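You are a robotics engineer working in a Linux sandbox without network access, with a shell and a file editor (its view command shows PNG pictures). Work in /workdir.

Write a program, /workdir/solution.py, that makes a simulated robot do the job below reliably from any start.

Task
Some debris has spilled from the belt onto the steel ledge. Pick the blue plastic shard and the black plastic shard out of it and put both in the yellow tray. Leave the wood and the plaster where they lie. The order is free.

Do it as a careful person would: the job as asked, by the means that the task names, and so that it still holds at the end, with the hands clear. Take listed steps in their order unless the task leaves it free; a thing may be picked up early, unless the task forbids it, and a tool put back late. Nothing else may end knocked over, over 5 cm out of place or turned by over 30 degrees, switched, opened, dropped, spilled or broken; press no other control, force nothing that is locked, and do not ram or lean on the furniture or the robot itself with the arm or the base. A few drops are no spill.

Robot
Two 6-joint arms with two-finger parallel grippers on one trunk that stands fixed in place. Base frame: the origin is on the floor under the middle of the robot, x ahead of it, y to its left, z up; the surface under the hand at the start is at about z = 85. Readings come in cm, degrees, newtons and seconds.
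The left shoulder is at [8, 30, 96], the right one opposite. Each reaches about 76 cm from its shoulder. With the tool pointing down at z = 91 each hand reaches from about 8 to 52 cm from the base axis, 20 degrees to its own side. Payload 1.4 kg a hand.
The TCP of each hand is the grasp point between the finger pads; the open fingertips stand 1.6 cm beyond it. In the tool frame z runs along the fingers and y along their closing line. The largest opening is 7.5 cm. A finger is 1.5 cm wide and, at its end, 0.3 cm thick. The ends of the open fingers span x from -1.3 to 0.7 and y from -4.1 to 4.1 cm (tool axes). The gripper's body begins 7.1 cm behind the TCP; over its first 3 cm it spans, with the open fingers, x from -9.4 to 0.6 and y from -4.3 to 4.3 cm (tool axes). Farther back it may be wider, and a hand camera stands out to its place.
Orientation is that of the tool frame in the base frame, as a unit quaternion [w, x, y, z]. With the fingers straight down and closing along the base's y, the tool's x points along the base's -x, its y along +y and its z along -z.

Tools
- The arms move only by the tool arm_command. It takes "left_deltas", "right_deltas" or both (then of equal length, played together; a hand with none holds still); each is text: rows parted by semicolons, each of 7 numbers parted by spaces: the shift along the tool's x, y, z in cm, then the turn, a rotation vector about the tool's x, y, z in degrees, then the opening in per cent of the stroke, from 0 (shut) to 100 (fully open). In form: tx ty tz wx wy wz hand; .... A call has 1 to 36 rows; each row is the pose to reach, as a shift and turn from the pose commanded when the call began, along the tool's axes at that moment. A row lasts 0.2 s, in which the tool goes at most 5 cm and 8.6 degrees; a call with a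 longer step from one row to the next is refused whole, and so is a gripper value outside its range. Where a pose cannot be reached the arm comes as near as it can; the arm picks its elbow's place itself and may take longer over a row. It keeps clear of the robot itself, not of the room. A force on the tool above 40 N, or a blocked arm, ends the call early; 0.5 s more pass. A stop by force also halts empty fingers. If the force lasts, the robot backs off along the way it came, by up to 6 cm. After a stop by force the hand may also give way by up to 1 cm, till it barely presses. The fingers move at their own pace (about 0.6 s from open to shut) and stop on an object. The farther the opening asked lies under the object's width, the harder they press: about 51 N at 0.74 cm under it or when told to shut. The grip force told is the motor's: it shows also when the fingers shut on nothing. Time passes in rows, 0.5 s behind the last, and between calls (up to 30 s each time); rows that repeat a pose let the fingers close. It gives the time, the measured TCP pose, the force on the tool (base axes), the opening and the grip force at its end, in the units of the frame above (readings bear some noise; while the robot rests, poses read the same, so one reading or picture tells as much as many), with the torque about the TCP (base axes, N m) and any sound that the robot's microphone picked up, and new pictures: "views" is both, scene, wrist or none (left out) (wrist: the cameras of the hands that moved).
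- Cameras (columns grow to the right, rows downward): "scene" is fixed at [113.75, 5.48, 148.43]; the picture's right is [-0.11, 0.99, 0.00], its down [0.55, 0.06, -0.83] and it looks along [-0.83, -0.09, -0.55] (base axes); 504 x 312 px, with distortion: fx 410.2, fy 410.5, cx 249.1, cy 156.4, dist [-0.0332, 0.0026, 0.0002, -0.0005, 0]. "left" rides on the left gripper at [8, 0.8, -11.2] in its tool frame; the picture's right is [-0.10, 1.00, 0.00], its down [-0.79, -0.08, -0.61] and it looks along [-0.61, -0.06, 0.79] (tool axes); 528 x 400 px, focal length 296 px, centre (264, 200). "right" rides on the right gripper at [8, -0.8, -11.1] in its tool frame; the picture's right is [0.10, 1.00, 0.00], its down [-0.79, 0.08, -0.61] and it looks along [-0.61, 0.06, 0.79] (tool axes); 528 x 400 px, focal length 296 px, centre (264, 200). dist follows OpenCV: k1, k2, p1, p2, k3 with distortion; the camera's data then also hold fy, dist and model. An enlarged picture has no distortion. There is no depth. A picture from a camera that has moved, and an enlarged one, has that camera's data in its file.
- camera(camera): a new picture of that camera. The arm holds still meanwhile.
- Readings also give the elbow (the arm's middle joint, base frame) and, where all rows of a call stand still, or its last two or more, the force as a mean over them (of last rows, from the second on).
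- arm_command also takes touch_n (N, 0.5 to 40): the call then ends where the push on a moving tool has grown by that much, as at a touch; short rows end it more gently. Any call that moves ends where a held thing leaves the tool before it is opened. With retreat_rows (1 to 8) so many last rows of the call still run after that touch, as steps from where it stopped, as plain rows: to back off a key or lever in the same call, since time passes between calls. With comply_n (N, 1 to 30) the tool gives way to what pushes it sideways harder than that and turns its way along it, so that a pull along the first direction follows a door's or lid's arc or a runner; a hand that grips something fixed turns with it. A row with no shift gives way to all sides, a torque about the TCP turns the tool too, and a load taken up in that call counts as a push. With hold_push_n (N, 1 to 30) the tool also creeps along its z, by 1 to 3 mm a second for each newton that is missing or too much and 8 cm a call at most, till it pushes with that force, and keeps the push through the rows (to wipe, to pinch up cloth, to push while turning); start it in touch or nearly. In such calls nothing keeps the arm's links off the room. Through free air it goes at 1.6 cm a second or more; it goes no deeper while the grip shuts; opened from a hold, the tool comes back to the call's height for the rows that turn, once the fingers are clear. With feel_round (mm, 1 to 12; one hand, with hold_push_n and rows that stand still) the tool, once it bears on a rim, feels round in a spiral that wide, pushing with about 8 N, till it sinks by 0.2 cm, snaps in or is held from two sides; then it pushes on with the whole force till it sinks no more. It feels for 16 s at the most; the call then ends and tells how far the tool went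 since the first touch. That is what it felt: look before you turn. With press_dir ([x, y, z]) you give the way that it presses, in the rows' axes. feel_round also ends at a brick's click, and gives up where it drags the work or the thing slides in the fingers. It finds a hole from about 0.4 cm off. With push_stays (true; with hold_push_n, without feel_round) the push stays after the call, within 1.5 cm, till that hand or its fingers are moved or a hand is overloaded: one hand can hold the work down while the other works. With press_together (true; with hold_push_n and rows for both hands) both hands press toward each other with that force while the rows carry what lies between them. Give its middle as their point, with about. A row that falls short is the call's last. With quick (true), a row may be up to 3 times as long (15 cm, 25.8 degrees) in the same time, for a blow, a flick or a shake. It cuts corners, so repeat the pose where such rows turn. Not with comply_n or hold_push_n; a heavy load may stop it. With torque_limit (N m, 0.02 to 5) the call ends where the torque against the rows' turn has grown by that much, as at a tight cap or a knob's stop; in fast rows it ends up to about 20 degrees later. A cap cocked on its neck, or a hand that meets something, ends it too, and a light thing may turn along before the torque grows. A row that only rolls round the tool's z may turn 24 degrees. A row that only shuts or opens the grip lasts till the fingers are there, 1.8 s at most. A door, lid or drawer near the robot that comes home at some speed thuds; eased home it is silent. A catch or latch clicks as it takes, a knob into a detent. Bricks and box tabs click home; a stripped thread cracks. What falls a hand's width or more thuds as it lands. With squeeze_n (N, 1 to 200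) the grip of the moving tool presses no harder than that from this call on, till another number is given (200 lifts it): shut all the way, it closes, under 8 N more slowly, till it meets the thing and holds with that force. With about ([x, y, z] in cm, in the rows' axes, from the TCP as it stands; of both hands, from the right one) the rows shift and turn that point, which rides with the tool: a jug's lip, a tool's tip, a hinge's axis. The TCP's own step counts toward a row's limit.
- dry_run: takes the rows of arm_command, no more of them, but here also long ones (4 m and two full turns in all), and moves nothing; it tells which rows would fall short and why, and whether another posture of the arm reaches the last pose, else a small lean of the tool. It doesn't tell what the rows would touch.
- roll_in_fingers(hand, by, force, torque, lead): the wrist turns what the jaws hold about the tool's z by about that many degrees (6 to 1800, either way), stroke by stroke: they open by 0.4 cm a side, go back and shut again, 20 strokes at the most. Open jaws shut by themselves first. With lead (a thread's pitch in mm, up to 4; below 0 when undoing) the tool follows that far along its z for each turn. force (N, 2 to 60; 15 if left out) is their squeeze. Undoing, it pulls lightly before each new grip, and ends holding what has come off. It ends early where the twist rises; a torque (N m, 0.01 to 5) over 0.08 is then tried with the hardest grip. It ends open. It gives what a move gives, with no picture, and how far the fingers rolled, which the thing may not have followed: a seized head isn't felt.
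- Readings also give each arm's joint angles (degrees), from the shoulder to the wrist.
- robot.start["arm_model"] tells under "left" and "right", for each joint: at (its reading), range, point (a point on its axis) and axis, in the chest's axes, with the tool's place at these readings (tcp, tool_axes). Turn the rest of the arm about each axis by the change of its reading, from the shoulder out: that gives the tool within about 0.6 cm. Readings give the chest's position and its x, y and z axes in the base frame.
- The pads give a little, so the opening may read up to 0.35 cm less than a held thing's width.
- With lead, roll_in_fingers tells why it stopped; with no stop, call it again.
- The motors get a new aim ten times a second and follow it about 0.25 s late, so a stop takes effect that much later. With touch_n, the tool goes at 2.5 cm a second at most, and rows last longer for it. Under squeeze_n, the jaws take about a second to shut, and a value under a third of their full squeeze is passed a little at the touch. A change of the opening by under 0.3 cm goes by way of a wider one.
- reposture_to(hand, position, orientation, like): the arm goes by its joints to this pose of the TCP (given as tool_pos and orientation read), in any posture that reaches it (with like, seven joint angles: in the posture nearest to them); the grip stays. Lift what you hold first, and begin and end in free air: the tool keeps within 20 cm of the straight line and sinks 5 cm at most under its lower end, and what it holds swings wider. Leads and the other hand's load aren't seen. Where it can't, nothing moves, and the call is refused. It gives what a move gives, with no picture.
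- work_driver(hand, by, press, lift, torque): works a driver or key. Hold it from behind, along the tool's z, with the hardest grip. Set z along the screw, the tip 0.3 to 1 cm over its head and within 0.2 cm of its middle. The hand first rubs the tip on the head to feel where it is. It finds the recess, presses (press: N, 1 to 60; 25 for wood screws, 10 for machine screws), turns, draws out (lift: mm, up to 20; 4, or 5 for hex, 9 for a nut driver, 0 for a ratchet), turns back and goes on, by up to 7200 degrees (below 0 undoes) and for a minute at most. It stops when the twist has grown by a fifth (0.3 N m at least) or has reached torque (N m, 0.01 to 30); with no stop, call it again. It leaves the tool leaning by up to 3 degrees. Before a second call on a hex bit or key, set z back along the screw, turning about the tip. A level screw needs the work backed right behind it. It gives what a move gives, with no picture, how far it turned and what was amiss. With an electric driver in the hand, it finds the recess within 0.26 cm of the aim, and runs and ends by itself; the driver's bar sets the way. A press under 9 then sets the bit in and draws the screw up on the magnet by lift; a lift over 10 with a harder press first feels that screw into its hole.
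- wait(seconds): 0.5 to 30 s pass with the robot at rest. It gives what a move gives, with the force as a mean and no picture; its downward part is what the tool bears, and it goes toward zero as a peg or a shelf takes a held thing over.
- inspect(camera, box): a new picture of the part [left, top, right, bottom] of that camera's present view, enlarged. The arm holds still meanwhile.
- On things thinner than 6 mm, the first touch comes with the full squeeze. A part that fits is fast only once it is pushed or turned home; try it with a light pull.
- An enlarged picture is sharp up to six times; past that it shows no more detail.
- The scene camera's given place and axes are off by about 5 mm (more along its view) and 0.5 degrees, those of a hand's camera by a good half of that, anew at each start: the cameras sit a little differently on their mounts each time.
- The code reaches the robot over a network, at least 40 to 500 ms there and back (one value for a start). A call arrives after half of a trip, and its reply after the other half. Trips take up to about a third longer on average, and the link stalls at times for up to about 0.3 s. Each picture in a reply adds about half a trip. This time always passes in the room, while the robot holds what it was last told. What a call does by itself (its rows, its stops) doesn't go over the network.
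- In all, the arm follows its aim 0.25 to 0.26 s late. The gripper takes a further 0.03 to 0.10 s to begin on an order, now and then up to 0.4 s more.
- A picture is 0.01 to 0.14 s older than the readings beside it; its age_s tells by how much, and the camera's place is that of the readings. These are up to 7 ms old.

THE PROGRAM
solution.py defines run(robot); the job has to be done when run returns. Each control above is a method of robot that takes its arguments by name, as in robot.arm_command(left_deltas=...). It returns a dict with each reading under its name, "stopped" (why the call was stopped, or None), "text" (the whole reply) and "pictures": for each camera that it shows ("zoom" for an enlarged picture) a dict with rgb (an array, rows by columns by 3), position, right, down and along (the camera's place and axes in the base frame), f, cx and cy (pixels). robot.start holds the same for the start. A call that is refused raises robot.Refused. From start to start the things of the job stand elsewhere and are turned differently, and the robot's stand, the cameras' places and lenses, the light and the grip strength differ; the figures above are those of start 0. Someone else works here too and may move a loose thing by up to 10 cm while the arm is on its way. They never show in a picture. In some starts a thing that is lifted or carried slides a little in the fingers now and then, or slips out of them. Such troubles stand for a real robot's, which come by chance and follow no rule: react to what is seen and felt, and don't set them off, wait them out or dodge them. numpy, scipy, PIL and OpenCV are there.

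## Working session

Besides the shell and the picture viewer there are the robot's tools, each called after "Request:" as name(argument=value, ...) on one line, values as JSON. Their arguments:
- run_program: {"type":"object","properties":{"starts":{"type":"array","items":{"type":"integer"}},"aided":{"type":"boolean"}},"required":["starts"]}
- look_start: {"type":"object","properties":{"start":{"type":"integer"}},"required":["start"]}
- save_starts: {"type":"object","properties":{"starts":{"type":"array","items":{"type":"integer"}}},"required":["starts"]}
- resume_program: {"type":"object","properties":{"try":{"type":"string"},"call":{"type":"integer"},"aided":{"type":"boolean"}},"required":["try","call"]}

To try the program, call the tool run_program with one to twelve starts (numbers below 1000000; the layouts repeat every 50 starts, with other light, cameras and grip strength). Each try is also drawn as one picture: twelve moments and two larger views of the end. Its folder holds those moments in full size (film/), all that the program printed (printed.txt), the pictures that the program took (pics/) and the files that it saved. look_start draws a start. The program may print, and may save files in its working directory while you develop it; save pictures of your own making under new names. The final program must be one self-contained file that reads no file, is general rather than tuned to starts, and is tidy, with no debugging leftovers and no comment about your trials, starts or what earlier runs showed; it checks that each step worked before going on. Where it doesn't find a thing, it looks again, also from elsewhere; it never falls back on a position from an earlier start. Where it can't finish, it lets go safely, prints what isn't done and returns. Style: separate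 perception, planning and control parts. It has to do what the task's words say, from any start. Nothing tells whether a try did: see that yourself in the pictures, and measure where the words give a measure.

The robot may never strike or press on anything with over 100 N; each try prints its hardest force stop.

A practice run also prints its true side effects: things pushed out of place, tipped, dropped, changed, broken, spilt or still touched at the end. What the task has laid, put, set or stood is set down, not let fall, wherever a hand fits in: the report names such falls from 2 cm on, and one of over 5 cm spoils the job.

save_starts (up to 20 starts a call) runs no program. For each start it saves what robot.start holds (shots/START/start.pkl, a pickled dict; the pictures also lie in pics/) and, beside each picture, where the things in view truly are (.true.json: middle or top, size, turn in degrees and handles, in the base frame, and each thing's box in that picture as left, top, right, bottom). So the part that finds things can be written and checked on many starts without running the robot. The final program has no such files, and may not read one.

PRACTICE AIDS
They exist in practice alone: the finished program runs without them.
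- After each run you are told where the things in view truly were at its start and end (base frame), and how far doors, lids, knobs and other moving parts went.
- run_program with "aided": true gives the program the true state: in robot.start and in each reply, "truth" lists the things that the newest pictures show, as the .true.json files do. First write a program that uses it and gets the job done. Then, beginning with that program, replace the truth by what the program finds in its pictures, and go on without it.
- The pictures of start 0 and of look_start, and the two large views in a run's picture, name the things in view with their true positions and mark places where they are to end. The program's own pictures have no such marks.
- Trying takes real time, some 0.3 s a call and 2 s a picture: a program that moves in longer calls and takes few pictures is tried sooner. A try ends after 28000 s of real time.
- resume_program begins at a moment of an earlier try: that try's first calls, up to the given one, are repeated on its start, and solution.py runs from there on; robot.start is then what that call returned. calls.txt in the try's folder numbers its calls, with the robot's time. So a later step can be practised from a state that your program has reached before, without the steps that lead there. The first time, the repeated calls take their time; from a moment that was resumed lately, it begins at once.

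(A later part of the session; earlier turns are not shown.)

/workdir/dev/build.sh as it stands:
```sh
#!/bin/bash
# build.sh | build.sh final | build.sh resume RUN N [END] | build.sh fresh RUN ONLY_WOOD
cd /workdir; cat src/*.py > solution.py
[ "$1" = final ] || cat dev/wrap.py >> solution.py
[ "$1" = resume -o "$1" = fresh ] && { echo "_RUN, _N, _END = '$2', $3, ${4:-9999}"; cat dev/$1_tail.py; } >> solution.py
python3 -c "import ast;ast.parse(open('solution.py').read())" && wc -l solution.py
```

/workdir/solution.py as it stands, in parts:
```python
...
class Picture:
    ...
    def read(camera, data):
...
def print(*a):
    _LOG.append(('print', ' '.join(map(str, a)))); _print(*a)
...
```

```bash
cd /workdir; cat src/40_plan.py
```

```text
# ================================================================================== planning

TRAVEL_Z = LEDGE_Z + TRAY_HEIGHT + 3.5          # height of the fingertips over the tray
ABOVE = 3.5                                     # the last and first way at a thing is upright
PITCHES = np.array([0, 4, 8, 16, 24, 30, 35, 40, -4, -10, -16, -25])
HARD = 30.0                                     # the cost of a grasp that can hardly be made
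NARROW = 0.5                                    # the opening for looking and for sliding
PARK = (33, 42, 103, 0, 16)                     # x, y, z, yaw and pitch of the left hand
SURVEYS = ([(35, 40, 104, 0, 10), (35, 22, 104, 0, 10), (46, 30, 102, 0, 10)],
           [(50, 24, 101, -45, 20), (40, 48, 102, 0, 10), (29, 30, 102, 0, 5)],
           [(50, 8, 101, 0, 20), (52, 40, 101, 0, 25), (29, 10, 102, 0, 5)])
IN_VIEW = np.array([1.8, 0.0, 9.9])             # seen whole above the fingers (tool frame)
CAMERA = np.array([8.0, 0.0, -11.2])


def station(hand, x, y, z, yaw, pitch):
    """A pose given for the left hand, mirrored for the right one."""
    return Pose(np.array([x, SIDES[hand] * y, z], float), tool_axes(SIDES[hand] * yaw, pitch))


def leant(axes, direction, angle):
    """Tool axes leant so that fingers that pointed down point toward this level direction."""
    return turn(angle * np.cross(unit(direction), UP)) @ axes if angle else axes


def shortfall(value, wanted):
    return np.maximum(np.subtract(wanted, value), 0)


@dataclass(frozen=True)
class Bite:
    """How fingers that close across a yaw meet a thing."""
    yaw: float
    point: np.ndarray           # between the pads
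    width: float
    wedge: float                # squeezes the thing out; above zero where it widens along the yaw
    skew: float                 # closing turns the thing by this much
    cost: float = 0.0


def bite_at(polygon, yaw, offset):
    """The bite at this offset from a polygon's middle, or None beyond its end."""
    middle = centroid(polygon)
    local = (polygon - middle) @ spin(yaw)
    stations = offset + TIP_HALF_WIDTH * np.linspace(-0.8, 0.8, 3)
    a, b = local, np.roll(local, -1, axis=0)
    with np.errstate(divide="ignore", invalid="ignore"):
        share = (stations[:, None] - a[:, 0]) / (b[:, 0] - a[:, 0])
        crossings = a[:, 1] + share * (b[:, 1] - a[:, 1])
    crossed = (share >= 0) & (share <= 1)
    if not crossed.any(axis=1).all():
        return None
    sides = np.array([np.where(crossed, crossings, np.inf).min(axis=1),
                      np.where(crossed, crossings, -np.inf).max(axis=1)])
    slopes = np.degrees(np.arctan(np.diff(sides) / np.diff(stations)))
    bend = np.abs(np.diff(slopes)).min() / 2    # between two corners the polygon has no rest
    low, high = sides[0].min(), sides[1].max()
    point = middle + spin(yaw) @ [offset, (low + high) / 2]
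    wedge = (slopes[1] - slopes[0]).mean() / 2
    return Bite(yaw, point, high - low, wedge, abs(slopes.mean()) + bend)


def shard_bites(shard):
    """Bites across the shard near its middle that hold even if the fingers land a little off."""
    kind, bites = shard.kind, []
    offsets = kind.length * np.linspace(-0.42, 0.42, 13)
    for yaw in range(-150, 151, 6):
        row = [bite_at(shard.outline, yaw, offset) for offset in offsets]
        safe = [bite is not None and abs(bite.wedge) < kind.wedge for bite in row]
        for k, bite in enumerate(row[1:-1], 1):
            if all(safe[k - 1:k + 2]) and bite.width < kind.width + 1.3 and bite.skew < 40:
                cost = 0.03 * bite.wedge ** 2 + 0.012 * bite.skew ** 2 + offsets[k] ** 2
                bites.append(replace(bite, cost=cost + 0.01 * abs(yaw)))
    return sorted(bites, key=attrgetter("cost"))


def wood_bites(shard):
    """Bites across the wood in which a finger stands on the shard, so that this stays below."""
    wood, bites = hull(shard.wood), []
    for yaw in range(-150, 151, 5):
        here = []
        for offset in np.linspace(-0.4, 0.4, 9):
            if (bite := bite_at(wood, yaw, offset)) is None:
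                continue
            fingers = bite.point + np.outer([1, -1], spin(yaw)[:, 1]) * (bite.width / 2 + 0.7)
            footing = -polygon_distance(shard.outline, fingers).min()
            if shard.kind is NO_SHARD:
                footing = np.inf
            if footing > 0 and abs(bite.wedge) + bite.skew < 18:
                cost = 0.02 * bite.wedge ** 2 + 0.06 * bite.skew ** 2 + 15 * offset ** 2
                cost += 30 * shortfall(footing, 0.4) + 0.01 * abs(yaw)
                here.append(replace(bite, cost=cost))
        bites += sorted(here, key=attrgetter("cost"))[:2]
    return sorted(bites, key=attrgetter("cost"))


@dataclass(frozen=True)
class Catch:
    """The ways to grip one thing."""
    bites: list                 # best first
    surface: float              # the level on which the fingertips stand
    margin: float               # between the thing and each open finger
    leans: tuple                # as in Kind

    def opening(self, bite):
        return round(bite.width + 2 * self.margin, 1)

    def pitches(self, bite, pitches):
        """Those of the pitches that suit a bite, and their costs.

        A thin thing shoots out of leaning pads that meet its wider end with their raised corner.
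        """
        steepest, contrary = self.leans
        spare = contrary - pitches * np.sign(bite.wedge)
        fit = (np.abs(pitches) <= steepest) & (spare >= 0)
        return pitches[fit], (pitch_cost(pitches, steepest) + 0.3 * shortfall(spare, 4))[fit]


def wood_catch(shard):
    return Catch(wood_bites(shard), shard.top, 0.65, WOOD_LEANS)


def catches(shard):
    """What is to be gripped, in its order: any wood on the shard, then the shard itself."""
    own = Catch(shard_bites(shard), shard.level, 0.9, shard.kind.leans)
    return [own] if shard.wood is None else [wood_catch(shard), own]


def biting(point, level, yaw, pitch):
    """The pose that brings the pads to a bite. Leaning pads touch a little beyond their toe."""
    tip = point - 0.3 * np.sign(pitch) * spin(yaw)[:, 0]
    return Pose.with_tip(at_height(tip, level), tool_axes(yaw, pitch))


def pitch_cost(pitch, steepest):
    return 5 * np.square(pitch / steepest) + 0.1 * shortfall(pitch, 0)


def low_points(pose, opening):
    """The parts of the hand that reach down among the debris, as seen from above."""
    points = pose.place(hand_points(opening))
    return points[points[:, 2] < pose.tip[2] + DEBRIS_HEIGHT + 0.2, :2]


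def crowding(pose, opening, clutter):
    """Cost of the hand coming near the clutter."""
    distances = np.linalg.norm(low_points(pose, opening)[:, None] - clutter, axis=-1)
    return 40 * shortfall(distances.min(initial=9), 0.6)


def swept(polygon, shift):
    return hull(np.r_[polygon, polygon + shift])


def press_point(shard, slide):
    """Where fingertips that creep along as they slide the shard stay on it, and off its wood."""
    middle = shard.middle
    spots = np.linspace(middle, rim_of(shard.outline, 24)[0], 8).reshape(-1, 2)
    way = spots[:, None] + np.outer([-0.1, 0.15], slide)
    costs = np.linalg.norm(spots - middle, axis=1)
    costs += 10 * shortfall(-polygon_distance(shard.outline, way), 0.7).sum(axis=1)
    if shard.wood is not None:
        costs += 5 * shortfall(polygon_distance(hull(shard.wood), way), 1.6).sum(axis=1)
    return at_height(way[np.argmin(costs), 0], shard.top)


def lies_at(wood, home):
    """Whether the wood lies near enough to its border `home`, and much the same way round."""
    near = np.linalg.norm(centroid(wood) - centroid(home)) < 4.1
    return near and abs(turn_between(wood, home)) < 21


@dataclass(frozen=True)
class Landing:
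    """Where the fingertips come down, how wide they stand and by how much they may miss."""
    pose: Pose
    opening: float
    leeway: float
    cost: float
    width: float = None         # of what they are to grip
    slide: np.ndarray = None    # or else they press on the shard and slide it by this much


class Planner:
    """Chooses poses and routes for one arm that are within reach and clear of the tray."""

    def __init__(self, chain, tray, shunned):
        self.chain, self.tray = chain, tray
        self.shunned = shunned                  # tool axes with which a landing has just failed

    def gaps(self, places, frames, points):
        """For each pose, how near the points (tool frame) come to the tray and to the debris."""
        cloud = places[:, None] + points @ frames.transpose(0, 2, 1)
        over_debris = cloud[..., 2].min(axis=1) - LEDGE_Z - DEBRIS_HEIGHT
        if self.tray is None:
            return np.full(len(places), np.inf), over_debris
        return self.tray.clearance(cloud).min(axis=1), over_debris

    def strain(self, poses, points, rise=ABOVE):
        """Cost of coming down to each pose: infinite out of reach or on the tray's walls."""
        gap = self.gaps(np.array([p.position for p in poses]), np.array([p.axes for p in poses]),
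                        points)[0]
        room = np.where(gap > 0.3, np.inf, -1)
        for height in {rise, 0}:
            if len(left := np.flatnonzero(room > 2)):
                reach = self.chain.room([poses[k].shifted(height * UP) for k in left])
                room[left] = np.minimum(room[left], reach)
        cost = 0.25 * shortfall(room, 7) ** 2 + 4 * shortfall(gap, 1.8) ** 2
        return np.where(room > 2, cost, np.inf)

    def hidden_share(self, poses, points):
        """For each pose, the share of the points that the tray hides from the hand's camera."""
        if self.tray is None:
            return np.zeros(len(poses))
        rays = np.linspace(points, np.array([[pose.place(CAMERA)] for pose in poses]), 30)
        return (self.tray.clearance(rays) < 0).any(axis=0).mean(axis=1)

    def views(self, target, yaws=range(-90, 91, 30)):
        """Poses that show the target's surroundings steeply and past the tray, best first."""
        poses, costs = [], []
        for yaw, pitch, farther in product(yaws, (-10, 0, 10, 20, 30, 40), (0, 3, 6)):
            axes = tool_axes(yaw, pitch)
            sight = axes @ (IN_VIEW - CAMERA)
            poses.append(Pose(target - axes @ IN_VIEW - farther * unit(sight), axes))
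            slant = np.degrees(np.arccos(-unit(sight)[2]))
            costs.append(0.2 * slant + 0.015 * abs(yaw) + 0.3 * farther)
        costs += self.strain(poses, hand_points(NARROW), rise=0)
        costs += 25 * self.hidden_share(poses, circle(target, 4.5) + UP / 2)
        return [poses[k] for k in np.argsort(costs) if np.isfinite(costs[k])]

    def landing_costs(self, poses, opening, shard, shifts=(0, 0)):
        """Cost of each pose as a place to come down at the shard, with the shard in sight."""
        rim = rim_of(shard.outline, 12)[0] + np.reshape(shifts, (-1, 1, 2))
        hidden = self.hidden_share(poses, at_height(rim, shard.top))
        costs = np.where(hidden < 0.35, 15 * hidden, np.inf)
        for axes in self.shunned:
            apart = np.linalg.norm([pose.axes - axes for pose in poses], axis=(1, 2))
            costs += 8 * shortfall(apart, 0.7)
        return costs + self.strain(poses, hand_points(opening))

    def landing(self, shard):
        """The next landing: a grasp of the shard or of the wood on it, or a slide that makes
        these easier. None if there is none."""
        ahead = catches(shard)
        grasps = [self.grasp(shard, catch) for catch in ahead]
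        costs = [HARD if grasp is None else grasp.cost for grasp in grasps]
        options = [] if grasps[0] is None else [replace(grasps[0], cost=sum(costs))]
        if max(costs) > 6.5:
            options += self.slides(shard, ahead)
        if not options:                         # the belt's edge and grain look like clutter
            beyond = shard.clutter[:, 0] > shard.outline[:, 0].min() - 1
            options = self.slides(replace(shard, clutter=shard.clutter[~beyond]), ahead)
        return min(options, key=attrgetter("cost"), default=None)

    def grasp(self, shard, catch):
        """The best landing for a catch, or None."""
        grasps = []
        for bite in catch.bites:
            if any(grasp.cost < bite.cost for grasp in grasps):
                break
            opening, (pitches, costs) = catch.opening(bite), catch.pitches(bite, PITCHES)
            poses = [biting(bite.point, catch.surface, bite.yaw, pitch) for pitch in pitches]
            costs = costs + self.landing_costs(poses, opening, shard)
            if np.isfinite(costs.min()):
                pose = poses[np.argmin(costs)]
                cost = bite.cost + costs.min() + crowding(pose, opening, shard.clutter)
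                grasps.append(Landing(pose, opening, catch.margin - 0.35, cost, bite.width))
        return min(grasps, key=attrgetter("cost"), default=None)

    def free_shifts(self, shard):
        """Level shifts along which the shard meets neither clutter nor tray."""
        shifts = []
        for angle in range(0, 360, 20):
            for reach in (1.5, 3, 4.5, 6, 8, 10, 13):
                shift = reach * spin(angle)[0]
                clear = polygon_distance(swept(shard.outline, shift), shard.clutter)
                now = polygon_distance(shard.outline, shard.clutter)
                if (np.any(clear < np.minimum(0.7, now - 0.05))
                        or self.tray.outside(shard.outline + shift).min() < 0):
                    break
                shifts.append(shift)
        return shifts

    def shifted_costs(self, shard, catch, shifts):
        """The cost of the catch after each of these shifts of the shard, roughly."""
        bites, best = [], np.full(len(shifts), HARD)
        for bite in catch.bites:
            if len(bites) < 8 and all(abs(bite.yaw - other.yaw) > 8 for other in bites):
                bites.append(bite)
        for bite in bites:
            opening = catch.opening(bite)
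            for pitch, cost in zip(*catch.pitches(bite, np.array([0, 8, 16, 30]))):
                poses = [biting(bite.point + shift, catch.surface, bite.yaw, pitch) for shift in shifts]
                costs = bite.cost + cost + self.landing_costs(poses, opening, shard, shifts)
                for k in np.flatnonzero(costs < best):
                    best[k] = min(best[k], costs[k] + crowding(poses[k], opening, shard.clutter))
        return best

    def slides(self, shard, ahead):
        """Strokes that slide the shard toward where the catches ahead are easy, with their cost."""
        if not (shifts := self.free_shifts(shard)):
            return []
        costs = np.array([self.shifted_costs(shard, catch, shifts) for catch in ahead])
        totals = costs.sum(axis=0) + 2.5 + 0.5 * np.linalg.norm(shifts, axis=1)
        useful = [k for k in np.argsort(totals) if costs[0, k] < HARD]
        strokes = [self.stroke(shard, shifts[k], totals[k]) for k in useful[:5]]
        return [stroke for stroke in strokes if np.isfinite(stroke.cost)]

    def stroke(self, shard, shift, cost):
        """The easiest way to slide the shard along the shift; the fingers creep on it meanwhile."""
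        slide = unit(shift) * min(1.3 * np.linalg.norm(shift), 3 + shard.kind.width)
        tip, stances = press_point(shard, slide), list(product(range(-150, 151, 15), PITCHES))
        poses = [Pose.with_tip(tip, tool_axes(*stance)) for stance in stances]
        ends = [pose.shifted(at_height(slide, 0)) for pose in poses]
        strain = np.maximum(self.landing_costs(poses, NARROW, shard),
                            self.strain(ends, hand_points(NARROW)))
        best = np.argmin(strain + [0.01 * abs(yaw) + pitch_cost(pitch, 55) for yaw, pitch in stances])
        return Landing(poses[best], NARROW, 0.4, cost + 0.2 * strain[best], slide=slide)

    def wood_shifts(self, shard, home):
        """Shifts of the wood's outline `home` that keep it clear of the shard, of the room that
        the next step will take and of the clutter, and what each of them costs."""
        def gap(polygon):
            return np.minimum(polygon_distance(polygon, home + shifts[:, None]).min(axis=1),
                              polygon_distance(home, polygon - shifts[:, None]).min(axis=1))

        shifts = np.array([reach * spin(angle)[0] for reach in np.arange(0.1, 3.7, 0.25)
                           for angle in range(0, 360, 15)])
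        clear = [polygon_distance(home + shift, shard.clutter).min(initial=9) for shift in shifts]
        costs = 6 * np.linalg.norm(shifts, axis=1) + 20 * shortfall(clear, 0.4)
        if shard.kind is NO_SHARD:
            return shifts, costs
        needed = shard.outline
        if (later := self.landing(replace(shard, wood=None))) is not None:
            needed = (hull(low_points(later.pose, later.opening)) if later.slide is None
                      else swept(shard.outline, later.slide))
        costs += 12 * shortfall(gap(shard.outline), 1.0) + 15 * shortfall(gap(needed), 0.9)
        free = gap(shard.outline) > 0.5
        return shifts[free], costs[free]

    def wood_rest(self, shard, home, held, opening):
        """Where a hand that takes the wood at the pose `held` is to lay it down.

        That is as near as may be to its border `home`. A turn too wide for the wrist is made
        in part.
        """
        shifts, shift_costs = self.wood_shifts(shard, hull(home))
        angle = turn_between(shard.wood, home)
        middle = at_height(centroid(home), shard.level)
        to_tip = at_height(held.tip[:2] - centroid(shard.wood), 0)
        outward = at_height(middle - self.chain.points[0], 0)
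        poses, costs = [], []
        for left, lean in product(np.arange(0, abs(angle) + 1, 35), (0, 8, 16)):
            back = turn([0, 0, angle - np.sign(angle) * left])
            axes = leant(back @ held.axes, outward, lean)
            poses += [Pose.with_tip(middle + back @ to_tip + shift, axes)
                      for shift in at_height(shifts, 0)]
            costs += list(shift_costs + 0.25 * lean + 0.6 * left)
        if poses:
            costs = costs + self.strain(poses, hand_points(opening))
            for k in np.flatnonzero(np.isfinite(costs)):
                costs[k] += crowding(poses[k], opening, shard.clutter)
            if np.isfinite(costs.min()):
                return poses[np.argmin(costs)]
        raise Setback("there is no room to lay the wood down")

    def run_up(self, pose, points):
        """A short level offset across the arm's reach, to the side with more room."""
        sides = np.outer([1, -1], unit(np.cross(UP, pose.tip - self.chain.points[0])))
        return sides[np.argmax(self.gaps(pose.position + sides, pose.axes[None], points)[0])]

    def tray_place(self, held, load, others):
        """A pose that lays the load (tool frame) in the tray, apart from the others.

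        If it can, the hand keeps the pitch of the pose `held`. A far tray calls for it to be
        turned aside and leant outward.
        """
        kept = round(np.degrees(np.arcsin(-held.axes[2, 0])))
        spots = np.array(list(product(np.linspace(-11, 11, 11), np.linspace(-6.6, 6.6, 7))))
        tips = at_height(self.tray.centre + spots @ spin(self.tray.yaw).T, TRAY_FLOOR_Z)
        tips = tips[np.argsort(np.linalg.norm(tips - self.chain.points[0], axis=1))[:45]]
        best = (np.inf, None)
        for leans, pitches in (((0,), (kept,)), ((0,), (0, 8, 16, 24, 32)), ((10, 20), (0, 12, 24))):
            poses, costs = [], []
            for tip, turned, lean, pitch in product(tips, range(-90, 91, 30), leans, pitches):
                outward = at_height(tip - self.chain.points[0], 0)
                yaw = round(np.degrees(np.arctan2(outward[1], outward[0]))) + turned
                poses.append(Pose.with_tip(tip, leant(tool_axes(yaw, pitch), outward, lean)))
                costs.append(0.01 * abs(turned) + 0.15 * (lean + abs(pitch - kept))
                             + 0.2 * shortfall(self.tray.inside(tip), 9))
            laid = np.array([pose.place(load[::len(load) // 12 + 1]) for pose in poses])
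            apart = np.linalg.norm(laid[:, :, None, :2] - others, axis=-1).min(axis=(1, 2), initial=9)
            costs += self.strain(poses, hand_points(4.0)) + shortfall(apart, 4) ** 2
            costs += shortfall(self.tray.inside(laid).min(axis=1), 3) ** 2
            best = min(best, (costs.min(), poses[np.argmin(costs)]), key=lambda pair: pair[0])
            if best[0] < 2.5:
                break
        if best[1] is None:
            raise Setback("no place in the tray is within reach")
        return best[1]

    def raised(self, pose):
        """A few poses at travel height over this one, leant outward if need be, nearest first."""
        outward = unit(at_height(pose.tip - self.chain.points[0], 0))
        tips = [at_height(pose.tip, max(pose.tip[2], TRAVEL_Z)) - inward * outward
                for inward in (0, 3, 7, 12)] + [pose.tip + 4 * UP]
        leans = (0, 8, 16, 26)
        poses = [Pose.with_tip(tip, leant(pose.axes, outward, lean)) for tip in tips for lean in leans]
        usable = self.chain.room(poses).reshape(len(tips), -1) > 2.5
        return [poses[k * len(leans) + row.argmax()] for k, row in enumerate(usable) if row.any()]

    def route(self, start, goal, points, park):
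        """Joint angles of the corners of a clear way from the posture `start` to the pose `goal`."""
        here = Pose(*(part[0] for part in self.chain.forward(start[None])[:2]))
        stops = [goal, park, *self.raised(here), *self.raised(goal)]
        angles, room = self.chain.inverse(stops, self.chain.forward)
        if room[0] < 0:
            raise Setback("a pose is out of reach")
        nodes = np.r_[[start], angles]
        first, second = np.triu_indices(len(nodes), 1)
        ways = np.linspace(nodes[first], nodes[second], 20, axis=1)
        places, frames, _, _ = self.chain.forward(ways.reshape(-1, 6))
        gaps = np.minimum(*self.gaps(places, frames, points)).reshape(len(first), -1)
        length = np.abs(nodes[first] - nodes[second]).max(axis=1)
        cost = 3 + length * (1 + 3 * (shortfall(gaps, 3) ** 2).mean(axis=1))
        least = min(0.8, gaps[0, 0], gaps[0, -1]) - 0.15
        graph = np.zeros((len(nodes),) * 2)
        graph[first, second] = np.where(gaps.min(axis=1) > least, cost, 0)
        before = dijkstra(graph, directed=False, indices=1, return_predecessors=True)[1]
        if before[0] < 0:
            raise Setback("there is no clear way past the tray")
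        corners = [0]
        while corners[-1] != 1:
            corners.append(before[corners[-1]])
        return nodes[corners]
```

```bash
cd /workdir; cat src/50_control.py src/60_job.py; cat dev/wrap.py
```

```text
# =================================================================================== control

HOVER = 2.0
ARCH = 1.5              # the hand comes down by this much at the end of each small move


class Arm:
    """Moves one arm. `aim` is its commanded pose and `load` what it holds (tool frame)."""

    def __init__(self, robot, hand):
        self.robot, self.hand = robot, hand
        self.chain = Chain(robot.start, hand)
        self.reply = robot.start
        self.aim = tool_reading(self.reply, hand)
        self.opening = min(self.width, STROKE)
        self.load = None

    @property
    def width(self):
        return self.reply[f"{self.hand}_width"]

    @property
    def angles(self):
        return joint_reading(self.reply, self.hand)[self.chain.live]

    @property
    def pose(self):
        return self.chain.true_pose(tool_reading(self.reply, self.hand), self.angles)

    @property
    def lag(self):
        """How far the fingertips stand above their aim."""
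        return tool_reading(self.reply, self.hand).tip[2] - self.aim.tip[2]

    @property
    def points(self):
        """The outer points of the hand and its load (tool frame)."""
        points = hand_points(round(max(self.width, self.opening), 1))
        return points if self.load is None else np.r_[points, self.load]

    def play(self, aims, **options):
        """Commands these poses one after the other, and gives the last reply."""
        for first in range(0, len(aims), 36):
            batch = aims[first:first + 36]
            rows = [np.r_[self.aim.local(aim.position), turn_vector(self.aim.axes.T @ aim.axes),
                          100 * self.opening / STROKE] for aim in batch]
            text = ";".join(" ".join(f"{number:.3f}" for number in row) for row in rows)
            try:
                self.reply = self.robot.arm_command(**{f"{self.hand}_deltas": text}, **options)
            except self.robot.Refused as refusal:
                raise Setback(f"a move was refused: {refusal}") from refusal
            cut_short = self.reply["stopped"] or "out of reach" in self.reply["text"]
            self.aim = tool_reading(self.reply, self.hand) if cut_short else batch[-1]
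            if self.reply["stopped"]:
                raise Setback(f"a move was stopped: {self.reply['stopped']}")
        return self.reply

    def rest(self, views):
        return self.play([self.aim], views=views)

    def enlarge(self, picture, points):
        """Has the part of the hand's picture taken anew that shows these points."""
        pixels, size = picture.project(points), np.array(picture.rgb.shape[1::-1])
        box = np.clip([pixels.min(axis=0), pixels.max(axis=0)], 0, size)
        return self.robot.inspect(camera=self.hand, box=[int(edge) for edge in box.ravel()])

    def follow(self, corners):
        """Goes through these joint angles, evenly from one to the next."""
        aims = []
        for a, b in pairwise(corners):
            places = self.chain.as_read(np.linspace(a, b, 10))[0]
            length = np.linalg.norm(np.diff(places, axis=0), axis=1).sum()
            rows = int(max(length / 2.0, np.linalg.norm(b - a) / 4.5)) + 1
            steps = np.r_[np.linspace(a, b, rows + 1)[1:], [b]]
            aims += [Pose(*pair) for pair in zip(*self.chain.as_read(steps)[:2])]
        self.play(aims)

    def glide(self, corners, step):
        """Moves the fingertips in straight lines through these aims, and stops at each."""
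        aims = []
        for a, b in pairwise([self.aim, *corners]):
            shift, rotation = b.tip - a.tip, turn_vector(b.axes @ a.axes.T)
            rows = int(max(np.linalg.norm(shift) / step, np.linalg.norm(rotation) / 3)) + 1
            aims += [Pose.with_tip(a.tip + share * shift, turn(share * rotation) @ a.axes)
                     for share in np.r_[np.linspace(0, 1, rows + 1)[1:], 1]]
        self.play(aims)

    def shift(self, shift, step=0.5):
        self.glide([self.aim.shifted(shift)], step)

    def miss(self, target):
        """The level shift and the turn that would take the fingertips to the target."""
        pose = self.pose
        return at_height(target.tip - pose.tip, 0), turn_vector(target.axes @ pose.axes.T)

    def hop(self, target, run_up):
        """Moves the fingertips to the target in an arch.

        Each hop ends the same way, so that the joints' friction leaves the hand off its aim by
        the same amount, and the next hop can allow for that.
        """
        shift, rotation = self.miss(target)
        rise = target.tip[2] - self.pose.tip[2] + self.lag
        goal = Pose.with_tip(self.aim.tip + shift + rise * UP, turn(rotation) @ self.aim.axes)
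        top = goal.shifted(ARCH * UP)
        self.glide([self.aim.shifted((rise + ARCH) * UP), top.shifted(run_up), top, goal], 0.8)

    def steer(self, target, run_up):
        """Hops till the fingertips stand over the target."""
        for _ in range(3):
            shift, rotation = self.miss(target)
            if np.linalg.norm(shift) < 0.15 and np.linalg.norm(rotation) < 1:
                return
            self.hop(target, run_up)

    def lift(self):
        self.shift((ABOVE + self.lag + 0.5) * UP, step=0.8)

    def lower(self, expected, lowest):
        """Lowers the fingertips till they rest on something or reach `lowest`. Tells if they rest."""
        if (height := self.pose.tip[2] - expected - 0.4) > 0:
            self.shift(-height * UP)
        heights = [self.pose.tip[2]]
        while heights[-1] > lowest:
            self.shift(-0.35 * UP)
            heights.append(self.pose.tip[2])
            if len(heights) > 2 and heights[-3] - heights[-1] < 0.25 or self.lag > 2.2:
                return True
        return False

    def touch_down(self, expected):
        """Sets the fingertips down lightly, and gives their height."""
        if not self.lower(expected, expected - 2):
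            raise Setback("the fingers found no ground")
        return self.pose.tip[2]

    def set_fingers(self, opening, **options):
        self.opening = float(np.clip(opening, 0, STROKE))
        self.play([self.aim] * 3, **options)

    def grip(self, outline, width, force):
        """Closes on a thing of this width whose outline (base frame) lies at the fingertips.

        A small thing would shoot out of a fast, hard grip. So the squeeze starts low and rises
        to the force, or further while the ground holds the fingers back.
        """
        self.load = self.pose.local(at_height(outline, self.pose.tip[2]))
        for squeeze in (4, 7.5, 11, 16):
            self.set_fingers(0, squeeze_n=squeeze)
            if squeeze >= force and self.width < width + 0.35:
                break
        self.check_hold()

    def check_hold(self):
        if self.width < 0.4:
            self.load = None
            raise Setback("the fingers hold nothing")

    def set_down(self, level, doubt):
        """Lowers the load on to a level that is known within `doubt`, lets it go and draws back."""
        self.lower(level, level + 0.1 - doubt)
        self.check_hold()
        self.set_fingers(self.width + 0.9)
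        self.load = None
        self.lift()


# ======================================================================================= job

SHARD_SQUEEZE, WOOD_SQUEEZE = 16, 4
PRESS = 0.7             # the aim goes this much deeper to keep the fingertips on the ground
TRIES = 16              # steps, good or bad, that may be spent on one shard
WOOD_TRIES = 4


class Job:
    def __init__(self, robot):
        self.arms = {hand: Arm(robot, hand) for hand in SIDES}
        self.eyes = Eyes({hand: arm.chain for hand, arm in self.arms.items()})
        self.eyes.pictures(robot.start, calibrate=False)
        self.eyes.pictures({**robot.start, "pictures": {"scene": robot.start["pictures"]["scene"]}},
                           calibrate=True)
        self.busy = set(SIDES)                          # hands that are not parked
        self.surveys = cycle(SURVEYS)
        self.leads = {kind: [] for kind in SHARDS}      # where to look next, likeliest first
        self.laid = {}                                  # outlines of the shards in the tray
        self.confirmed = set()                          # seen there since the last one was laid
        self.shunned = {hand: [] for hand in SIDES}     # tool axes of landings that failed
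        self.wood_home = None                           # where wood lay before it was disturbed
        self.picked_at = None

    def run(self):
        steps = dict.fromkeys(SHARDS, 0)
        while due := [k for k in SHARDS if k not in self.confirmed and steps[k] < TRIES]:
            kind = min(due, key=lambda k: steps[k] // 4)
            steps[kind] += 1
            self.attempt(f"{kind.colour} shard", self.advance, kind)
        for _ in range(WOOD_TRIES):
            if self.wood_home is not None:
                self.attempt("wood", self.see_to_wood)
        for arm in self.arms.values():
            for _ in range(2):
                self.attempt(f"{arm.hand} hand", self.park, arm)
        self.report()

    def attempt(self, subject, step, *arguments):
        try:
            step(*arguments)
        except Setback as setback:
            print(f"{subject}: {setback}")
            self.free_hands()

    def report(self):
        for kind in SHARDS:
            print(f"the {kind.colour} shard lies in the tray" if kind in self.confirmed
                  else f"not done: the {kind.colour} shard was not seen in the tray")
        if self.wood_home is not None:
            print("not done: the wood that lay on a shard was not seen back at its place")
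        for hand in self.busy:
            print(f"not done: the {hand} hand is not parked")

    def advance(self, kind):
        """Looks at a shard and takes the next step that its state calls for."""
        arm, shard = self.locate(kind)
        if self.eyes.tray is None:
            self.leads[kind] = []
            raise Setback("the tray has not been found")
        if self.eyes.tray.inside(shard.middle) > 0:
            self.laid[kind] = shard.outline
            self.confirmed.add(kind)
            return
        self.laid.pop(kind, None)
        landing = self.planner(arm).landing(shard)
        if landing is None:
            raise Setback("there is no way to get at it")
        self.shunned[arm.hand].append(landing.pose.axes)
        shard = self.home_in(arm, shard, landing)
        if self.wood_home is None:
            self.wood_home = shard.wood
        if landing.slide is not None:
            self.slide(arm, shard, landing.slide)
        elif shard.wood is not None:
            self.move_wood(arm, shard, landing.width)
        else:
            self.put_in_tray(arm, shard, landing.width)
        self.shunned[arm.hand].clear()

    def see_to_wood(self):
        """Looks at the wood that has been moved, and puts it back if it has strayed."""
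        arm, wood = self.locate_wood()
        if lies_at(wood.wood, self.wood_home):
            self.wood_home = None
            return
        landing = self.planner(arm).grasp(wood, wood_catch(wood))
        if landing is None:
            raise Setback("there is no way to get at it")
        self.move_wood(arm, self.home_in(arm, wood, landing), landing.width)

    # ------------------------------------------------------------------------------ moving about

    def planner(self, arm):
        return Planner(arm.chain, self.eyes.tray, self.shunned[arm.hand])

    def go(self, arm, goal):
        park = station(arm.hand, *PARK)
        arm.follow(self.planner(arm).route(arm.angles, goal, arm.points, park))
        if arm.load is not None:
            arm.check_hold()

    def park(self, arm):
        if arm.hand in self.busy:
            self.go(arm, station(arm.hand, *PARK))
            self.busy.remove(arm.hand)

    def engage(self, hand):
        """Gives the arm of this hand, with the other one out of its way."""
        for other in self.busy - {hand}:
            self.park(self.arms[other])
        self.busy.add(hand)
        return self.arms[hand]

    def arm_for(self, place):
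        """Engages the arm on the side of this place; near the middle, the one that is at work."""
        if abs(place[1]) < 8 and len(self.busy) == 1:
            return self.engage(min(self.busy))
        return self.engage("left" if place[1] > 0 else "right")

    def free_hands(self):
        """After a setback: puts back what is still held, and lifts the hands off the ground."""
        for hand in self.busy:
            arm = self.arms[hand]
            try:
                if arm.load is not None:
                    arm.check_hold()
                    self.go(arm, self.picked_at.shifted(ABOVE * UP))
                    arm.set_down(self.picked_at.tip[2], 0.5)
            except Setback as setback:
                print(f"{hand} hand: {setback}")
            try:
                if arm.pose.tip[2] < LEDGE_Z + ABOVE - 1:
                    arm.lift()
            except Setback as setback:
                print(f"{hand} hand: {setback}")

    # ----------------------------------------------------------------------------------- looking

    def look_from(self, arm, pose):
        """Pictures by the scene camera and by the hand, whose fingers are kept out of the way."""
        arm.opening = NARROW
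        self.go(arm, pose)
        return self.eyes.pictures(arm.rest("both"), calibrate=True)

    def survey(self):
        """Looks over the ledge with each hand, from other places each time, and notes leads."""
        stations, pictures = next(self.surveys), []
        for hand in SIDES:
            arm = self.engage(hand)
            for numbers in stations:
                for pose in self.planner(arm).raised(station(hand, *numbers))[:1]:
                    pictures += self.look_from(arm, pose).values()
        for kind in SHARDS:
            found = [shard for picture in pictures
                     for shard in find_shards(picture, kind, WORK_AREA, LEDGE_Z, 0.1)]
            self.leads[kind] = best_supported(found)

    def locate(self, kind):
        """A close look at a shard, and the arm that took it."""
        if not self.leads[kind]:
            self.survey()
        while self.leads[kind]:
            place = self.leads[kind].pop(0)
            arm = self.arm_for(place)
            if (shard := self.examine(arm, kind, place)) is not None:
                self.leads[kind].insert(0, shard.middle)
                return arm, shard
        raise Setback("it is not to be seen")

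    def examine(self, arm, kind, place):
        """The shard near this place, seen from close by and from another side if need be."""
        for yaws in ((-60, -30, 0, 30, 60), (-90, -60, 0), (0, 60, 90)):
            for view in self.planner(arm).views(at_height(place, LEDGE_Z), yaws)[:1]:
                picture = self.look_from(arm, view)[arm.hand]
                for shard in find_shards(picture, kind, around(place, 15), LEDGE_Z, 0.05)[:1]:
                    if shard.doubt < GLIMPSE and np.linalg.norm(shard.middle - place) < 3:
                        zoom = arm.enlarge(picture, circle(shard.middle, kind.length / 2 + 2.5))
                        return study(picture, self.eyes.enlarged(arm.reply, arm.hand, zoom), shard)
                    place = shard.middle
        return None

    def locate_wood(self):
        """A close look at the wood that has been moved, and the arm that took it."""
        middle = at_height(centroid(self.wood_home), LEDGE_Z)
        arm = self.arm_for(middle)
        for place in (middle, *circle(middle, 7)[::3]):
            for view in self.planner(arm).views(place)[:1]:
                picture = self.look_from(arm, view)[arm.hand]
                if (wood := find_bare_wood(picture, self.wood_home)) is not None:
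                    return arm, wood
        raise Setback("it is not to be seen")

    def track(self, arm, shard, target, calibrate=False):
        """Finds the shard between the fingers again, and moves the target along with it."""
        tray = self.eyes.tray
        picture = self.eyes.pictures(arm.rest("both" if calibrate else "wrist"), calibrate)[arm.hand]
        if self.eyes.tray.offset(tray) > 1.2:
            raise Setback("the tray has been moved")
        move = refind(picture, shard)
        if move is None:
            raise Setback("it is no longer where it was")
        return shard.moved(move), target.shifted(at_height(move(target.tip[:2]) - target.tip[:2], 0))

    # ---------------------------------------------------------------------------------- handling

    def home_in(self, arm, shard, landing):
        """Sets the fingertips down as planned. Gives the shard as seen from there."""
        target, arm.opening = landing.pose, landing.opening
        run_up = self.planner(arm).run_up(target, arm.points)
        self.go(arm, target.shifted(ABOVE * UP))
        if np.linalg.norm(arm.pose.tip - target.tip - ABOVE * UP) > 2.5:
            raise Setback("the hand did not get to its place")
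        shard, target = self.track(arm, shard, target, calibrate=True)
        arm.hop(target.shifted(HOVER * UP), run_up)
        shard, target = self.track(arm, shard, target)
        arm.steer(target.shifted(HOVER * UP), run_up)
        for _ in range(4):
            rise = arm.touch_down(target.tip[2]) - target.tip[2]
            shard, target = self.track(arm, replace(shard, level=shard.level + rise),
                                       target.shifted(rise * UP))
            across = target.axes[:, 1]
            if np.abs(arm.miss(target)[0] @ np.c_[across, np.cross(across, UP)]).max() < landing.leeway:
                self.picked_at = arm.pose
                return shard
            arm.hop(target.shifted(HOVER * UP), run_up)
        raise Setback("the fingers do not come down where they should")

    def slide(self, arm, shard, slide):
        """Presses lightly on the shard and draws it along the ledge, with any wood on it."""
        arm.shift(-PRESS * UP)
        arm.shift(at_height(slide, 0))
        self.leads[shard.kind].insert(0, shard.middle + 0.8 * slide)
        arm.lift()

    def move_wood(self, arm, shard, width):
        """Lifts the wood a little and lays it down as it lay at first, or just beside."""
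        planner = self.planner(arm)
        rest = planner.wood_rest(shard, self.wood_home, arm.pose, round(arm.opening, 1))
        arm.grip(shard.wood, width, WOOD_SQUEEZE)
        if np.linalg.norm(arm.miss(rest)[1]) > 35:
            arm.lift()
            self.go(arm, rest.shifted(ABOVE * UP))
        arm.hop(rest.shifted(UP), planner.run_up(rest, arm.points))
        arm.set_down(shard.level, 0.0)

    def put_in_tray(self, arm, shard, width):
        kind = shard.kind
        arm.shift(-PRESS * UP)
        arm.grip(shard.outline, width, SHARD_SQUEEZE)
        try:
            arm.lift()
            place = self.tray_place(arm)
            for _ in range(3):
                tray = self.eyes.tray
                for over in self.planner(arm).raised(place)[:1]:
                    self.go(arm, over)
                self.eyes.pictures(arm.rest("both"), calibrate=True)
                in_reach = arm.chain.room([place, place.shifted(ABOVE * UP)]).min() > 0
                if in_reach and self.eyes.tray.offset(tray) < 1.2:
                    break
                place = self.tray_place(arm)
            self.go(arm, place.shifted(ABOVE * UP))
            self.laid[kind] = place.place(arm.load)[:, :2]
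            self.confirmed.clear()
            arm.set_down(place.tip[2], 1.5)
        finally:
            self.leads[kind] = [arm.pose.tip[:2], shard.middle]

    def tray_place(self, arm):
        others = np.concatenate([np.zeros((0, 2)), *self.laid.values()])
        return self.planner(arm).tray_place(self.picked_at, arm.load, others)


def run(robot):
    Job(robot).run()


# ---- development logging (not part of the final program)
import pickle as _pickle, time as _time, traceback as _tb
_LOG = []
def _plain(v):
    if hasattr(v, '__dataclass_fields__'): return {'_c': type(v).__name__, **{k: _plain(getattr(v, k)) for k in v.__dataclass_fields__}}
    if isinstance(v, (list, tuple)): return [_plain(x) for x in v]
    if callable(v): return np.array([v(np.array(p, float)) for p in ((0, 0), (1, 0))])
    return v
class _Proxy:
    def __init__(s, r): s._r = r; s.start = r.start; s.Refused = r.Refused; s.n = 0; _LOG.append(('call', 'start', {}, dict(r.start), 0))
    def __getattr__(s, n):
        import inspect
        def f(**k):
            o = getattr(s._r, n)(**k); s.n += 1
            where = '<'.join(fr.function for fr in inspect.stack(0)[2:6] if fr.function not in ('g', 'run'))
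            _LOG.append(('call', where, k, dict(o), s.n)); return o
        return f
def _spy(name, keep=lambda a: a):
    f = globals()[name]
    def g(*a, **k):
        r = f(*a, **k); _LOG.append((name, _plain(keep(a)), _plain(r))); return r
    globals()[name] = g
for _n in ('refind', 'study', 'find_bare_wood'): _spy(_n)
_spy('best_supported')
def _spym(cls, name, what):
    f = getattr(cls, name)
    def g(s, *a, **k):
        _LOG.append(('>' + name, _plain(what(s, *a)))); return f(s, *a, **k)
    setattr(cls, name, g)
_spym(Job, 'home_in', lambda s, arm, shard, grasp: [arm.hand, shard, grasp, s.eyes.tracker.state.copy()])
_spym(Arm, 'hop', lambda s, t, r: [t, s.pose])
_spym(Arm, 'play', lambda s, aims: [s.hand, aims[-1], s.chain.error.copy()])
_spym(Arm, 'grip', lambda s, *a: [s.pose])
_run = run
_print = print
def print(*a):
    _LOG.append(('print', ' '.join(map(str, a)))); _print(*a)
_f0 = Job.free_hands
def _fh(s):
    s.bad = getattr(s, 'bad', 0) + 1; _f0(s)
    if s.bad > 5: raise RuntimeError('dev: too many setbacks')
Job.free_hands = _fh
def run(robot):
    t = _time.process_time()
    try: _run(_Proxy(robot))
    except Exception: print(_tb.format_exc())
    _LOG.append(('cpu', _time.process_time() - t))
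    _pickle.dump(_LOG, open('log.pkl', 'wb'))
```

```bash
cd /workdir; python3 dev/rl.py 025_start119 143 185 | head -120; cat dev/hook_tail.py
```

```text
143 343s follow<go<_hooked_go l tip [43.95 16.75 93.16] lag [-0.18 -0.04  0.34] [-0.1 -0.2 -0. ] w 0.52 F -1.2    blue[42.1, 13.1, 85.5]163 tray[44.5, 11.4, 88.7]-179 black[35.7, 7.5, 85.8]-101 tilt180 wood[44.2, 26.9, 85.2]-93
144 344s rest<look_from<examine l tip [43.96 16.75 93.16] lag [-0.17 -0.04  0.34] [-0.1 -0.2 -0. ] w 0.52 F -1.5   
   study blue (array([42.91, 12.98]), array([7.8, 3.4]), 0.5, False)
   ('print', 'hook: wood home [47.3 27.9] + [-2.3  2.2] 150')
146 349s follow<go<_hooked_go l tip [45.31 33.78 93.43] lag [0.29 0.18 0.61] [-0.1 -0.9 -0.5] w 0.52 F 1.5   
147 350s rest<look_from<locate_wood l tip [45.31 33.78 93.43] lag [0.29 0.18 0.61] [-0.1 -0.9 -0.5] w 0.52 F 1.6   
   bare wood (array([ 0.12, -3.3 ]), -156)
   GRASP [44.97 27.15 85.  ] y105p-16 op 2.6  cost 4.9 state [44.8 11.4 -0.4 -2.3  0.  -1.3  0.6  0.1  0.3 -0.5 -0.2 -2.   0.4  0.4  0.1]
148 358s follow<go<_hooked_go l tip [44.76 27.38 88.2 ] lag [-0.2   0.23 -0.3 ] [ 0.5  0.7 -0.2] w 2.63 F 0.7   
149 358s rest<track<home_in l tip [44.76 27.38 88.2 ] lag [-0.2   0.23 -0.3 ] [ 0.5  0.7 -0.2] w 2.63 F -0.2   
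   refind (array([0.2 , 0.38]), 0.0)
150 362s glide<hop l tip [45.53 27.64 87.54] lag [0.16 0.34 0.53] [ 0.6 -0.7 -0.5] w 2.63 F 0.9   
151 363s rest<track<home_in l tip [45.53 27.64 87.54] lag [0.16 0.34 0.53] [ 0.6 -0.7 -0.5] w 2.63 F 0.3   
   refind (array([-0.04,  0.02]), 3.0)
152 366s glide<hop l tip [45.15 27.44 87.53] lag [0.2  0.24 0.53] [ 0.3 -0.4 -0.1] w 2.63 F 0.9   
153 368s glide<shift<lower l tip [45.18 27.42 85.37] lag [0.24 0.22 0.5 ] [ 0.2 -0.6 -0.1] w 2.63 F 1.9   
154 369s glide<shift<lower l tip [45.1  27.42 85.16] lag [0.16 0.22 0.64] [ 0.2 -0.6 -0.1] w 2.61 F 3.0   
155 370s glide<shift<lower l tip [45.1  27.41 85.15] lag [0.16 0.21 0.98] [ 0.2 -0.6 -0.1] w 2.61 F 4.7   
156 371s rest<track<home_in l tip [45.1  27.41 85.15] lag [0.16 0.21 0.98] [ 0.2 -0.6 -0.1] w 2.61 F 4.8   
   refind (array([ 0.02, -0.04]), 0.0)
157 375s set_fingers<grip l tip [45.16 27.37 85.15] lag [0.21 0.17 0.98] [-0.1 -0.8  0.2] w 1.4 F 4.2    wood[44.4, 26.9, 85.2]-96
158 380s glide<hop l tip [44.78 30.27 86.73] lag [0.14 0.14 0.58] [-0.2 -0.7 -0.3] w 1.4 F 1.3    wood[44.0, 29.8, 86.8]-85 tilt1
159 381s glide<shift<lower l tip [44.85 30.27 85.47] lag [0.21 0.14 0.5 ] [-0.2 -0.7 -0.3] w 1.4 F 1.6    wood[44.1, 29.8, 85.6]-85 tilt1
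160 382s glide<shift<lower l tip [44.88 30.27 85.13] lag [0.24 0.14 0.51] [-0.2 -0.7 -0.3] w 1.4 F 1.8    wood[44.1, 29.8, 85.3]-85 tilt1
161 384s set_fingers<set_down<move_wo l tip [44.88 30.25 85.11] lag [0.23 0.11 0.49] [-0.3 -0.7 -0.3] w 2.29 F 1.6    wood[44.1, 29.8, 85.2]-85
162 386s glide<shift<lift l tip [44.38 30.11 88.61] lag [-0.27 -0.02 -0.5 ] [-0.5  0.6 -0.4] w 2.29 F -2.3    wood[43.9, 29.7, 85.2]-82
163 389s follow<go<_hooked_go l tip [45.02 33.41 92.99] lag [-0.   -0.19  0.18] [-0.5 -0.3 -0. ] w 0.39 F -1.7   
164 390s rest<look_from<locate_wood l tip [45.02 33.41 92.99] lag [-0.   -0.19  0.18] [-0.5 -0.3 -0. ] w 0.39 F 0.0   
   bare wood (array([-0.18, -0.36]), -144)
   GRASP [44.74 29.78 85.  ] y115p-0 op 2.6  cost 1.6 state [44.8 11.4 -0.4 -2.3 -0.  -1.4  0.6  0.1  0.3 -0.5 -0.2 -1.9  0.4  0.4  0.1]
165 396s follow<go<_hooked_go l tip [44.69 29.85 88.36] lag [-0.04  0.07 -0.14] [-0.6  0.6 -0.4] w 2.6 F 1.4   
166 397s rest<track<home_in l tip [44.68 29.83 88.36] lag [-0.05  0.05 -0.14] [-0.6  0.6 -0.4] w 2.6 F 0.1   
   refind (array([0.08, 0.38]), 3.0)
167 400s glide<hop l tip [44.96 30.2  87.33] lag [0.09 0.1  0.33] [-0.5 -0.3 -0.1] w 2.6 F 1.1   
168 401s rest<track<home_in l tip [44.96 30.2  87.33] lag [0.09 0.1  0.33] [-0.5 -0.3 -0.1] w 2.6 F 1.7   
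   refind (array([0.08, 0.02]), -3.0)
169 403s glide<shift<lower l tip [45.02 30.2  85.6 ] lag [0.15 0.1  0.53] [-0.4 -0.6 -0.1] w 2.6 F 1.5   
170 404s glide<shift<lower l tip [45.   30.17 85.25] lag [0.13 0.07 0.53] [-0.3 -0.5 -0.1] w 2.6 F 1.1   
171 405s glide<shift<lower l tip [45.03 30.2  85.08] lag [0.17 0.1  0.71] [-0.4 -0.4 -0.1] w 2.6 F 3.0   
172 406s glide<shift<lower l tip [45.05 30.18 85.08] lag [0.18 0.08 1.06] [-0.4 -0.6 -0.1] w 2.6 F 5.4   
173 407s rest<track<home_in l tip [45.05 30.18 85.08] lag [0.18 0.08 1.06] [-0.4 -0.6 -0.1] w 2.6 F 6.0   
   refind (array([ 0.02, -0.1 ]), 0.0)
174 411s set_fingers<grip l tip [44.6  29.98 85.06] lag [-0.27 -0.12  1.04] [-0.8  0.5 -0.4] w 1.41 F 6.1    wood[43.8, 29.6, 85.2]-88
175 415s glide<hop l tip [45.56 30.55 86.62] lag [0.25 0.1  0.54] [-0.2 -0.3 -0.1] w 1.41 F 1.2    wood[44.7, 30.2, 86.8]-83 tilt2
176 416s glide<shift<lower l tip [45.47 30.57 85.5 ] lag [0.17 0.11 0.56] [-0.2 -0.4 -0.1] w 1.41 F 0.8    wood[44.7, 30.2, 85.7]-83 tilt2
177 418s glide<shift<lower l tip [45.58 30.55 85.07] lag [0.28 0.09 0.48] [-0.2 -0.4 -0.1] w 1.4 F 2.6    wood[44.8, 30.2, 85.3]-83 tilt2
178 419s set_fingers<set_down<move_wo l tip [45.85 30.7  85.1 ] lag [0.55 0.24 0.51] [ 0.  -1.1 -0.1] w 2.3 F 3.5    wood[44.8, 30.2, 85.2]-83
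179 421s glide<shift<lift l tip [45.04 30.6  88.56] lag [-0.26  0.14 -0.54] [-0.1  1.  -0. ] w 2.3 F -2.8    wood[44.7, 30.2, 85.2]-82
180 425s follow<go<_hooked_go l tip [45.07 33.54 93.02] lag [ 0.05 -0.06  0.2 ] [ 0.3 -0.1  0.2] w 0.43 F 0.0   
181 426s rest<look_from<locate_wood l tip [45.06 33.54 93.02] lag [ 0.04 -0.06  0.2 ] [ 0.3 -0.1  0.2] w 0.43 F -2.3   
   bare wood (array([0.72, 0.12]), -144)
   GRASP [45.64 30.26 85.  ] y115p-0 op 2.6  cost 1.6 state [44.9 11.4 -0.5 -2.3 -0.  -1.4  0.7  0.1  0.3 -0.5 -0.2 -1.9  0.5  0.4  0.1]
182 432s follow<go<_hooked_go l tip [45.65 30.28 88.22] lag [ 0.02  0.03 -0.28] [-0.5  0.5 -0.1] w 2.62 F 0.0   
183 433s rest<track<home_in l tip [45.65 30.28 88.22] lag [ 0.02  0.03 -0.28] [-0.5  0.5 -0.3] w 2.62 F 0.7   
   refind (array([0.02, 0.32]), 0.0)
184 436s glide<hop l tip [45.77 30.59 87.23] lag [0.13 0.04 0.22] [-0.4 -0.3 -0.2] w 2.62 F 1.0   
185 437s rest<track<home_in l tip [45.75 30.6  87.22] lag [0.12 0.05 0.21] [-0.4 -0.2 -0.2] w 2.62 F 0.4   
   refind (array([0.02, 0.02]), 0.0)

# ---- dev hooks: lose each shard once on its way, and pretend the wood lay elsewhere
_go, _see, _S = Job.go, Job.see_to_wood, {}
def _hooked_go(s, arm, goal):
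    import inspect
    if arm.load is None or inspect.stack(0)[1].function != 'put_in_tray' or arm.hand in _S: return _go(s, arm, goal)
    _S[arm.hand] = 1; rng = _S.setdefault('rng', np.random.default_rng(int(abs(arm.robot.start['left_tool_pos'][0]) * 1000) % 9973))
    c = s.planner(arm).route(arm.angles, goal, arm.points, station(arm.hand, *PARK)); share = rng.uniform(0.15, 0.9) * (len(c) - 1); k = int(share)
    arm.follow([*c[:k + 1], c[k] + (share - k) * (c[k + 1] - c[k])])
    arm.set_fingers(arm.width + 1.5); arm.set_fingers(0)
    raise Setback(f'hook: dropped at {arm.pose.tip.round(1)}')
def _hooked_see(s):
    if 'wood' not in _S:
        _S['wood'] = 1; rng = _S.setdefault('rng', np.random.default_rng(1)); m = centroid(s.wood_home); a = rng.choice([0, 45, -70, 150]); d = rng.uniform(3, 5) * spin(rng.uniform(90, 270))[:, 0]
        s.wood_home = (s.wood_home - m) @ spin(a).T + m + d; print('hook: wood home', m.round(1), '+', d.round(1), a)
    _see(s)
Job.go, Job.see_to_wood = _hooked_go, _hooked_see
```

```bash
cd /workdir; cp -r src dev/src_ctx6; dev/build.sh final; python3 -m pyflakes solution.py 2>&1 | head; python3 -m pycodestyle --max-line-length=100 solution.py 2>&1 | head -3; grep -n '.\{101,\}' src/*.py; cat dev/ed.py; python3 - <<'E'
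import ast,re
src=open('/workdir/solution.py').read()
t=ast.parse(src)
names=[]
for n in ast.walk(t):
    if isinstance(n,(ast.FunctionDef,ast.ClassDef)): names.append(n.name)
    if isinstance(n,(ast.Import,ast.ImportFrom)): names+= [(a.asname or a.name) for a in n.names]
    if isinstance(n,ast.Name) and n.id.isupper(): names.append(n.id)
for n in set(names):
    c=len(re.findall(r'\b'+n+r'\b',src))
    if c<2: print('unused',n)
E
```

```text
1811 solution.py
python3.13: No module named pyflakes
python3.13: No module named pycodestyle
src/10_geometry.py:243:        """Degrees left to the nearest limit, both as the joints will read and as they truly stand."""
src/10_geometry.py:246:            room[left] = np.minimum(room[left], self.inverse([poses[k] for k in left], self.as_read)[1])
src/20_picture.py:133:        """Adds to each shift's score how well it lays the fingers' edges on those in the picture."""
src/35_shards.py:134:    over = view.mask_of(picture.on_level(picture.project(at_height(shard.outline, shard.top)), level), -0.1)
src/40_plan.py:293:                poses = [biting(bite.point + shift, catch.surface, bite.yaw, pitch) for shift in shifts]
src/40_plan.py:317:        best = np.argmin(strain + [0.01 * abs(yaw) + pitch_cost(pitch, 55) for yaw, pitch in stances])
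src/40_plan.py:383:        for leans, pitches in (((0,), (kept,)), ((0,), (0, 8, 16, 24, 32)), ((10, 20), (0, 12, 24))):
src/40_plan.py:392:            apart = np.linalg.norm(laid[:, :, None, :2] - others, axis=-1).min(axis=(1, 2), initial=9)
src/40_plan.py:408:        poses = [Pose.with_tip(tip, leant(pose.axes, outward, lean)) for tip in tips for lean in leans]
src/40_plan.py:413:        """Joint angles of the corners of a clear way from the posture `start` to the pose `goal`."""
src/50_control.py:120:        """Lowers the fingertips till they rest on something or reach `lowest`. Tells if they rest."""
src/60_job.py:197:        picture = self.eyes.pictures(arm.rest("both" if calibrate else "wrist"), calibrate)[arm.hand]
src/60_job.py:203:        return shard.moved(move), target.shifted(at_height(move(target.tip[:2]) - target.tip[:2], 0))
src/60_job.py:223:            if np.abs(arm.miss(target)[0] @ np.c_[across, np.cross(across, UP)]).max() < landing.leeway:
def sub(f,a,b):
    f='/workdir/src/'+f
    s=open(f).read(); assert s.count(a)==1,(f,s.count(a),a); open(f,'w').write(s.replace(a,b))
def between(f,a,b,new):
    f='/workdir/src/'+f
    s=open(f).read(); i=s.index(a); j=s.index(b,i) if b else len(s); open(f,'w').write(s[:i]+new+s[j:])
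unused TIP_THICKNESS
```

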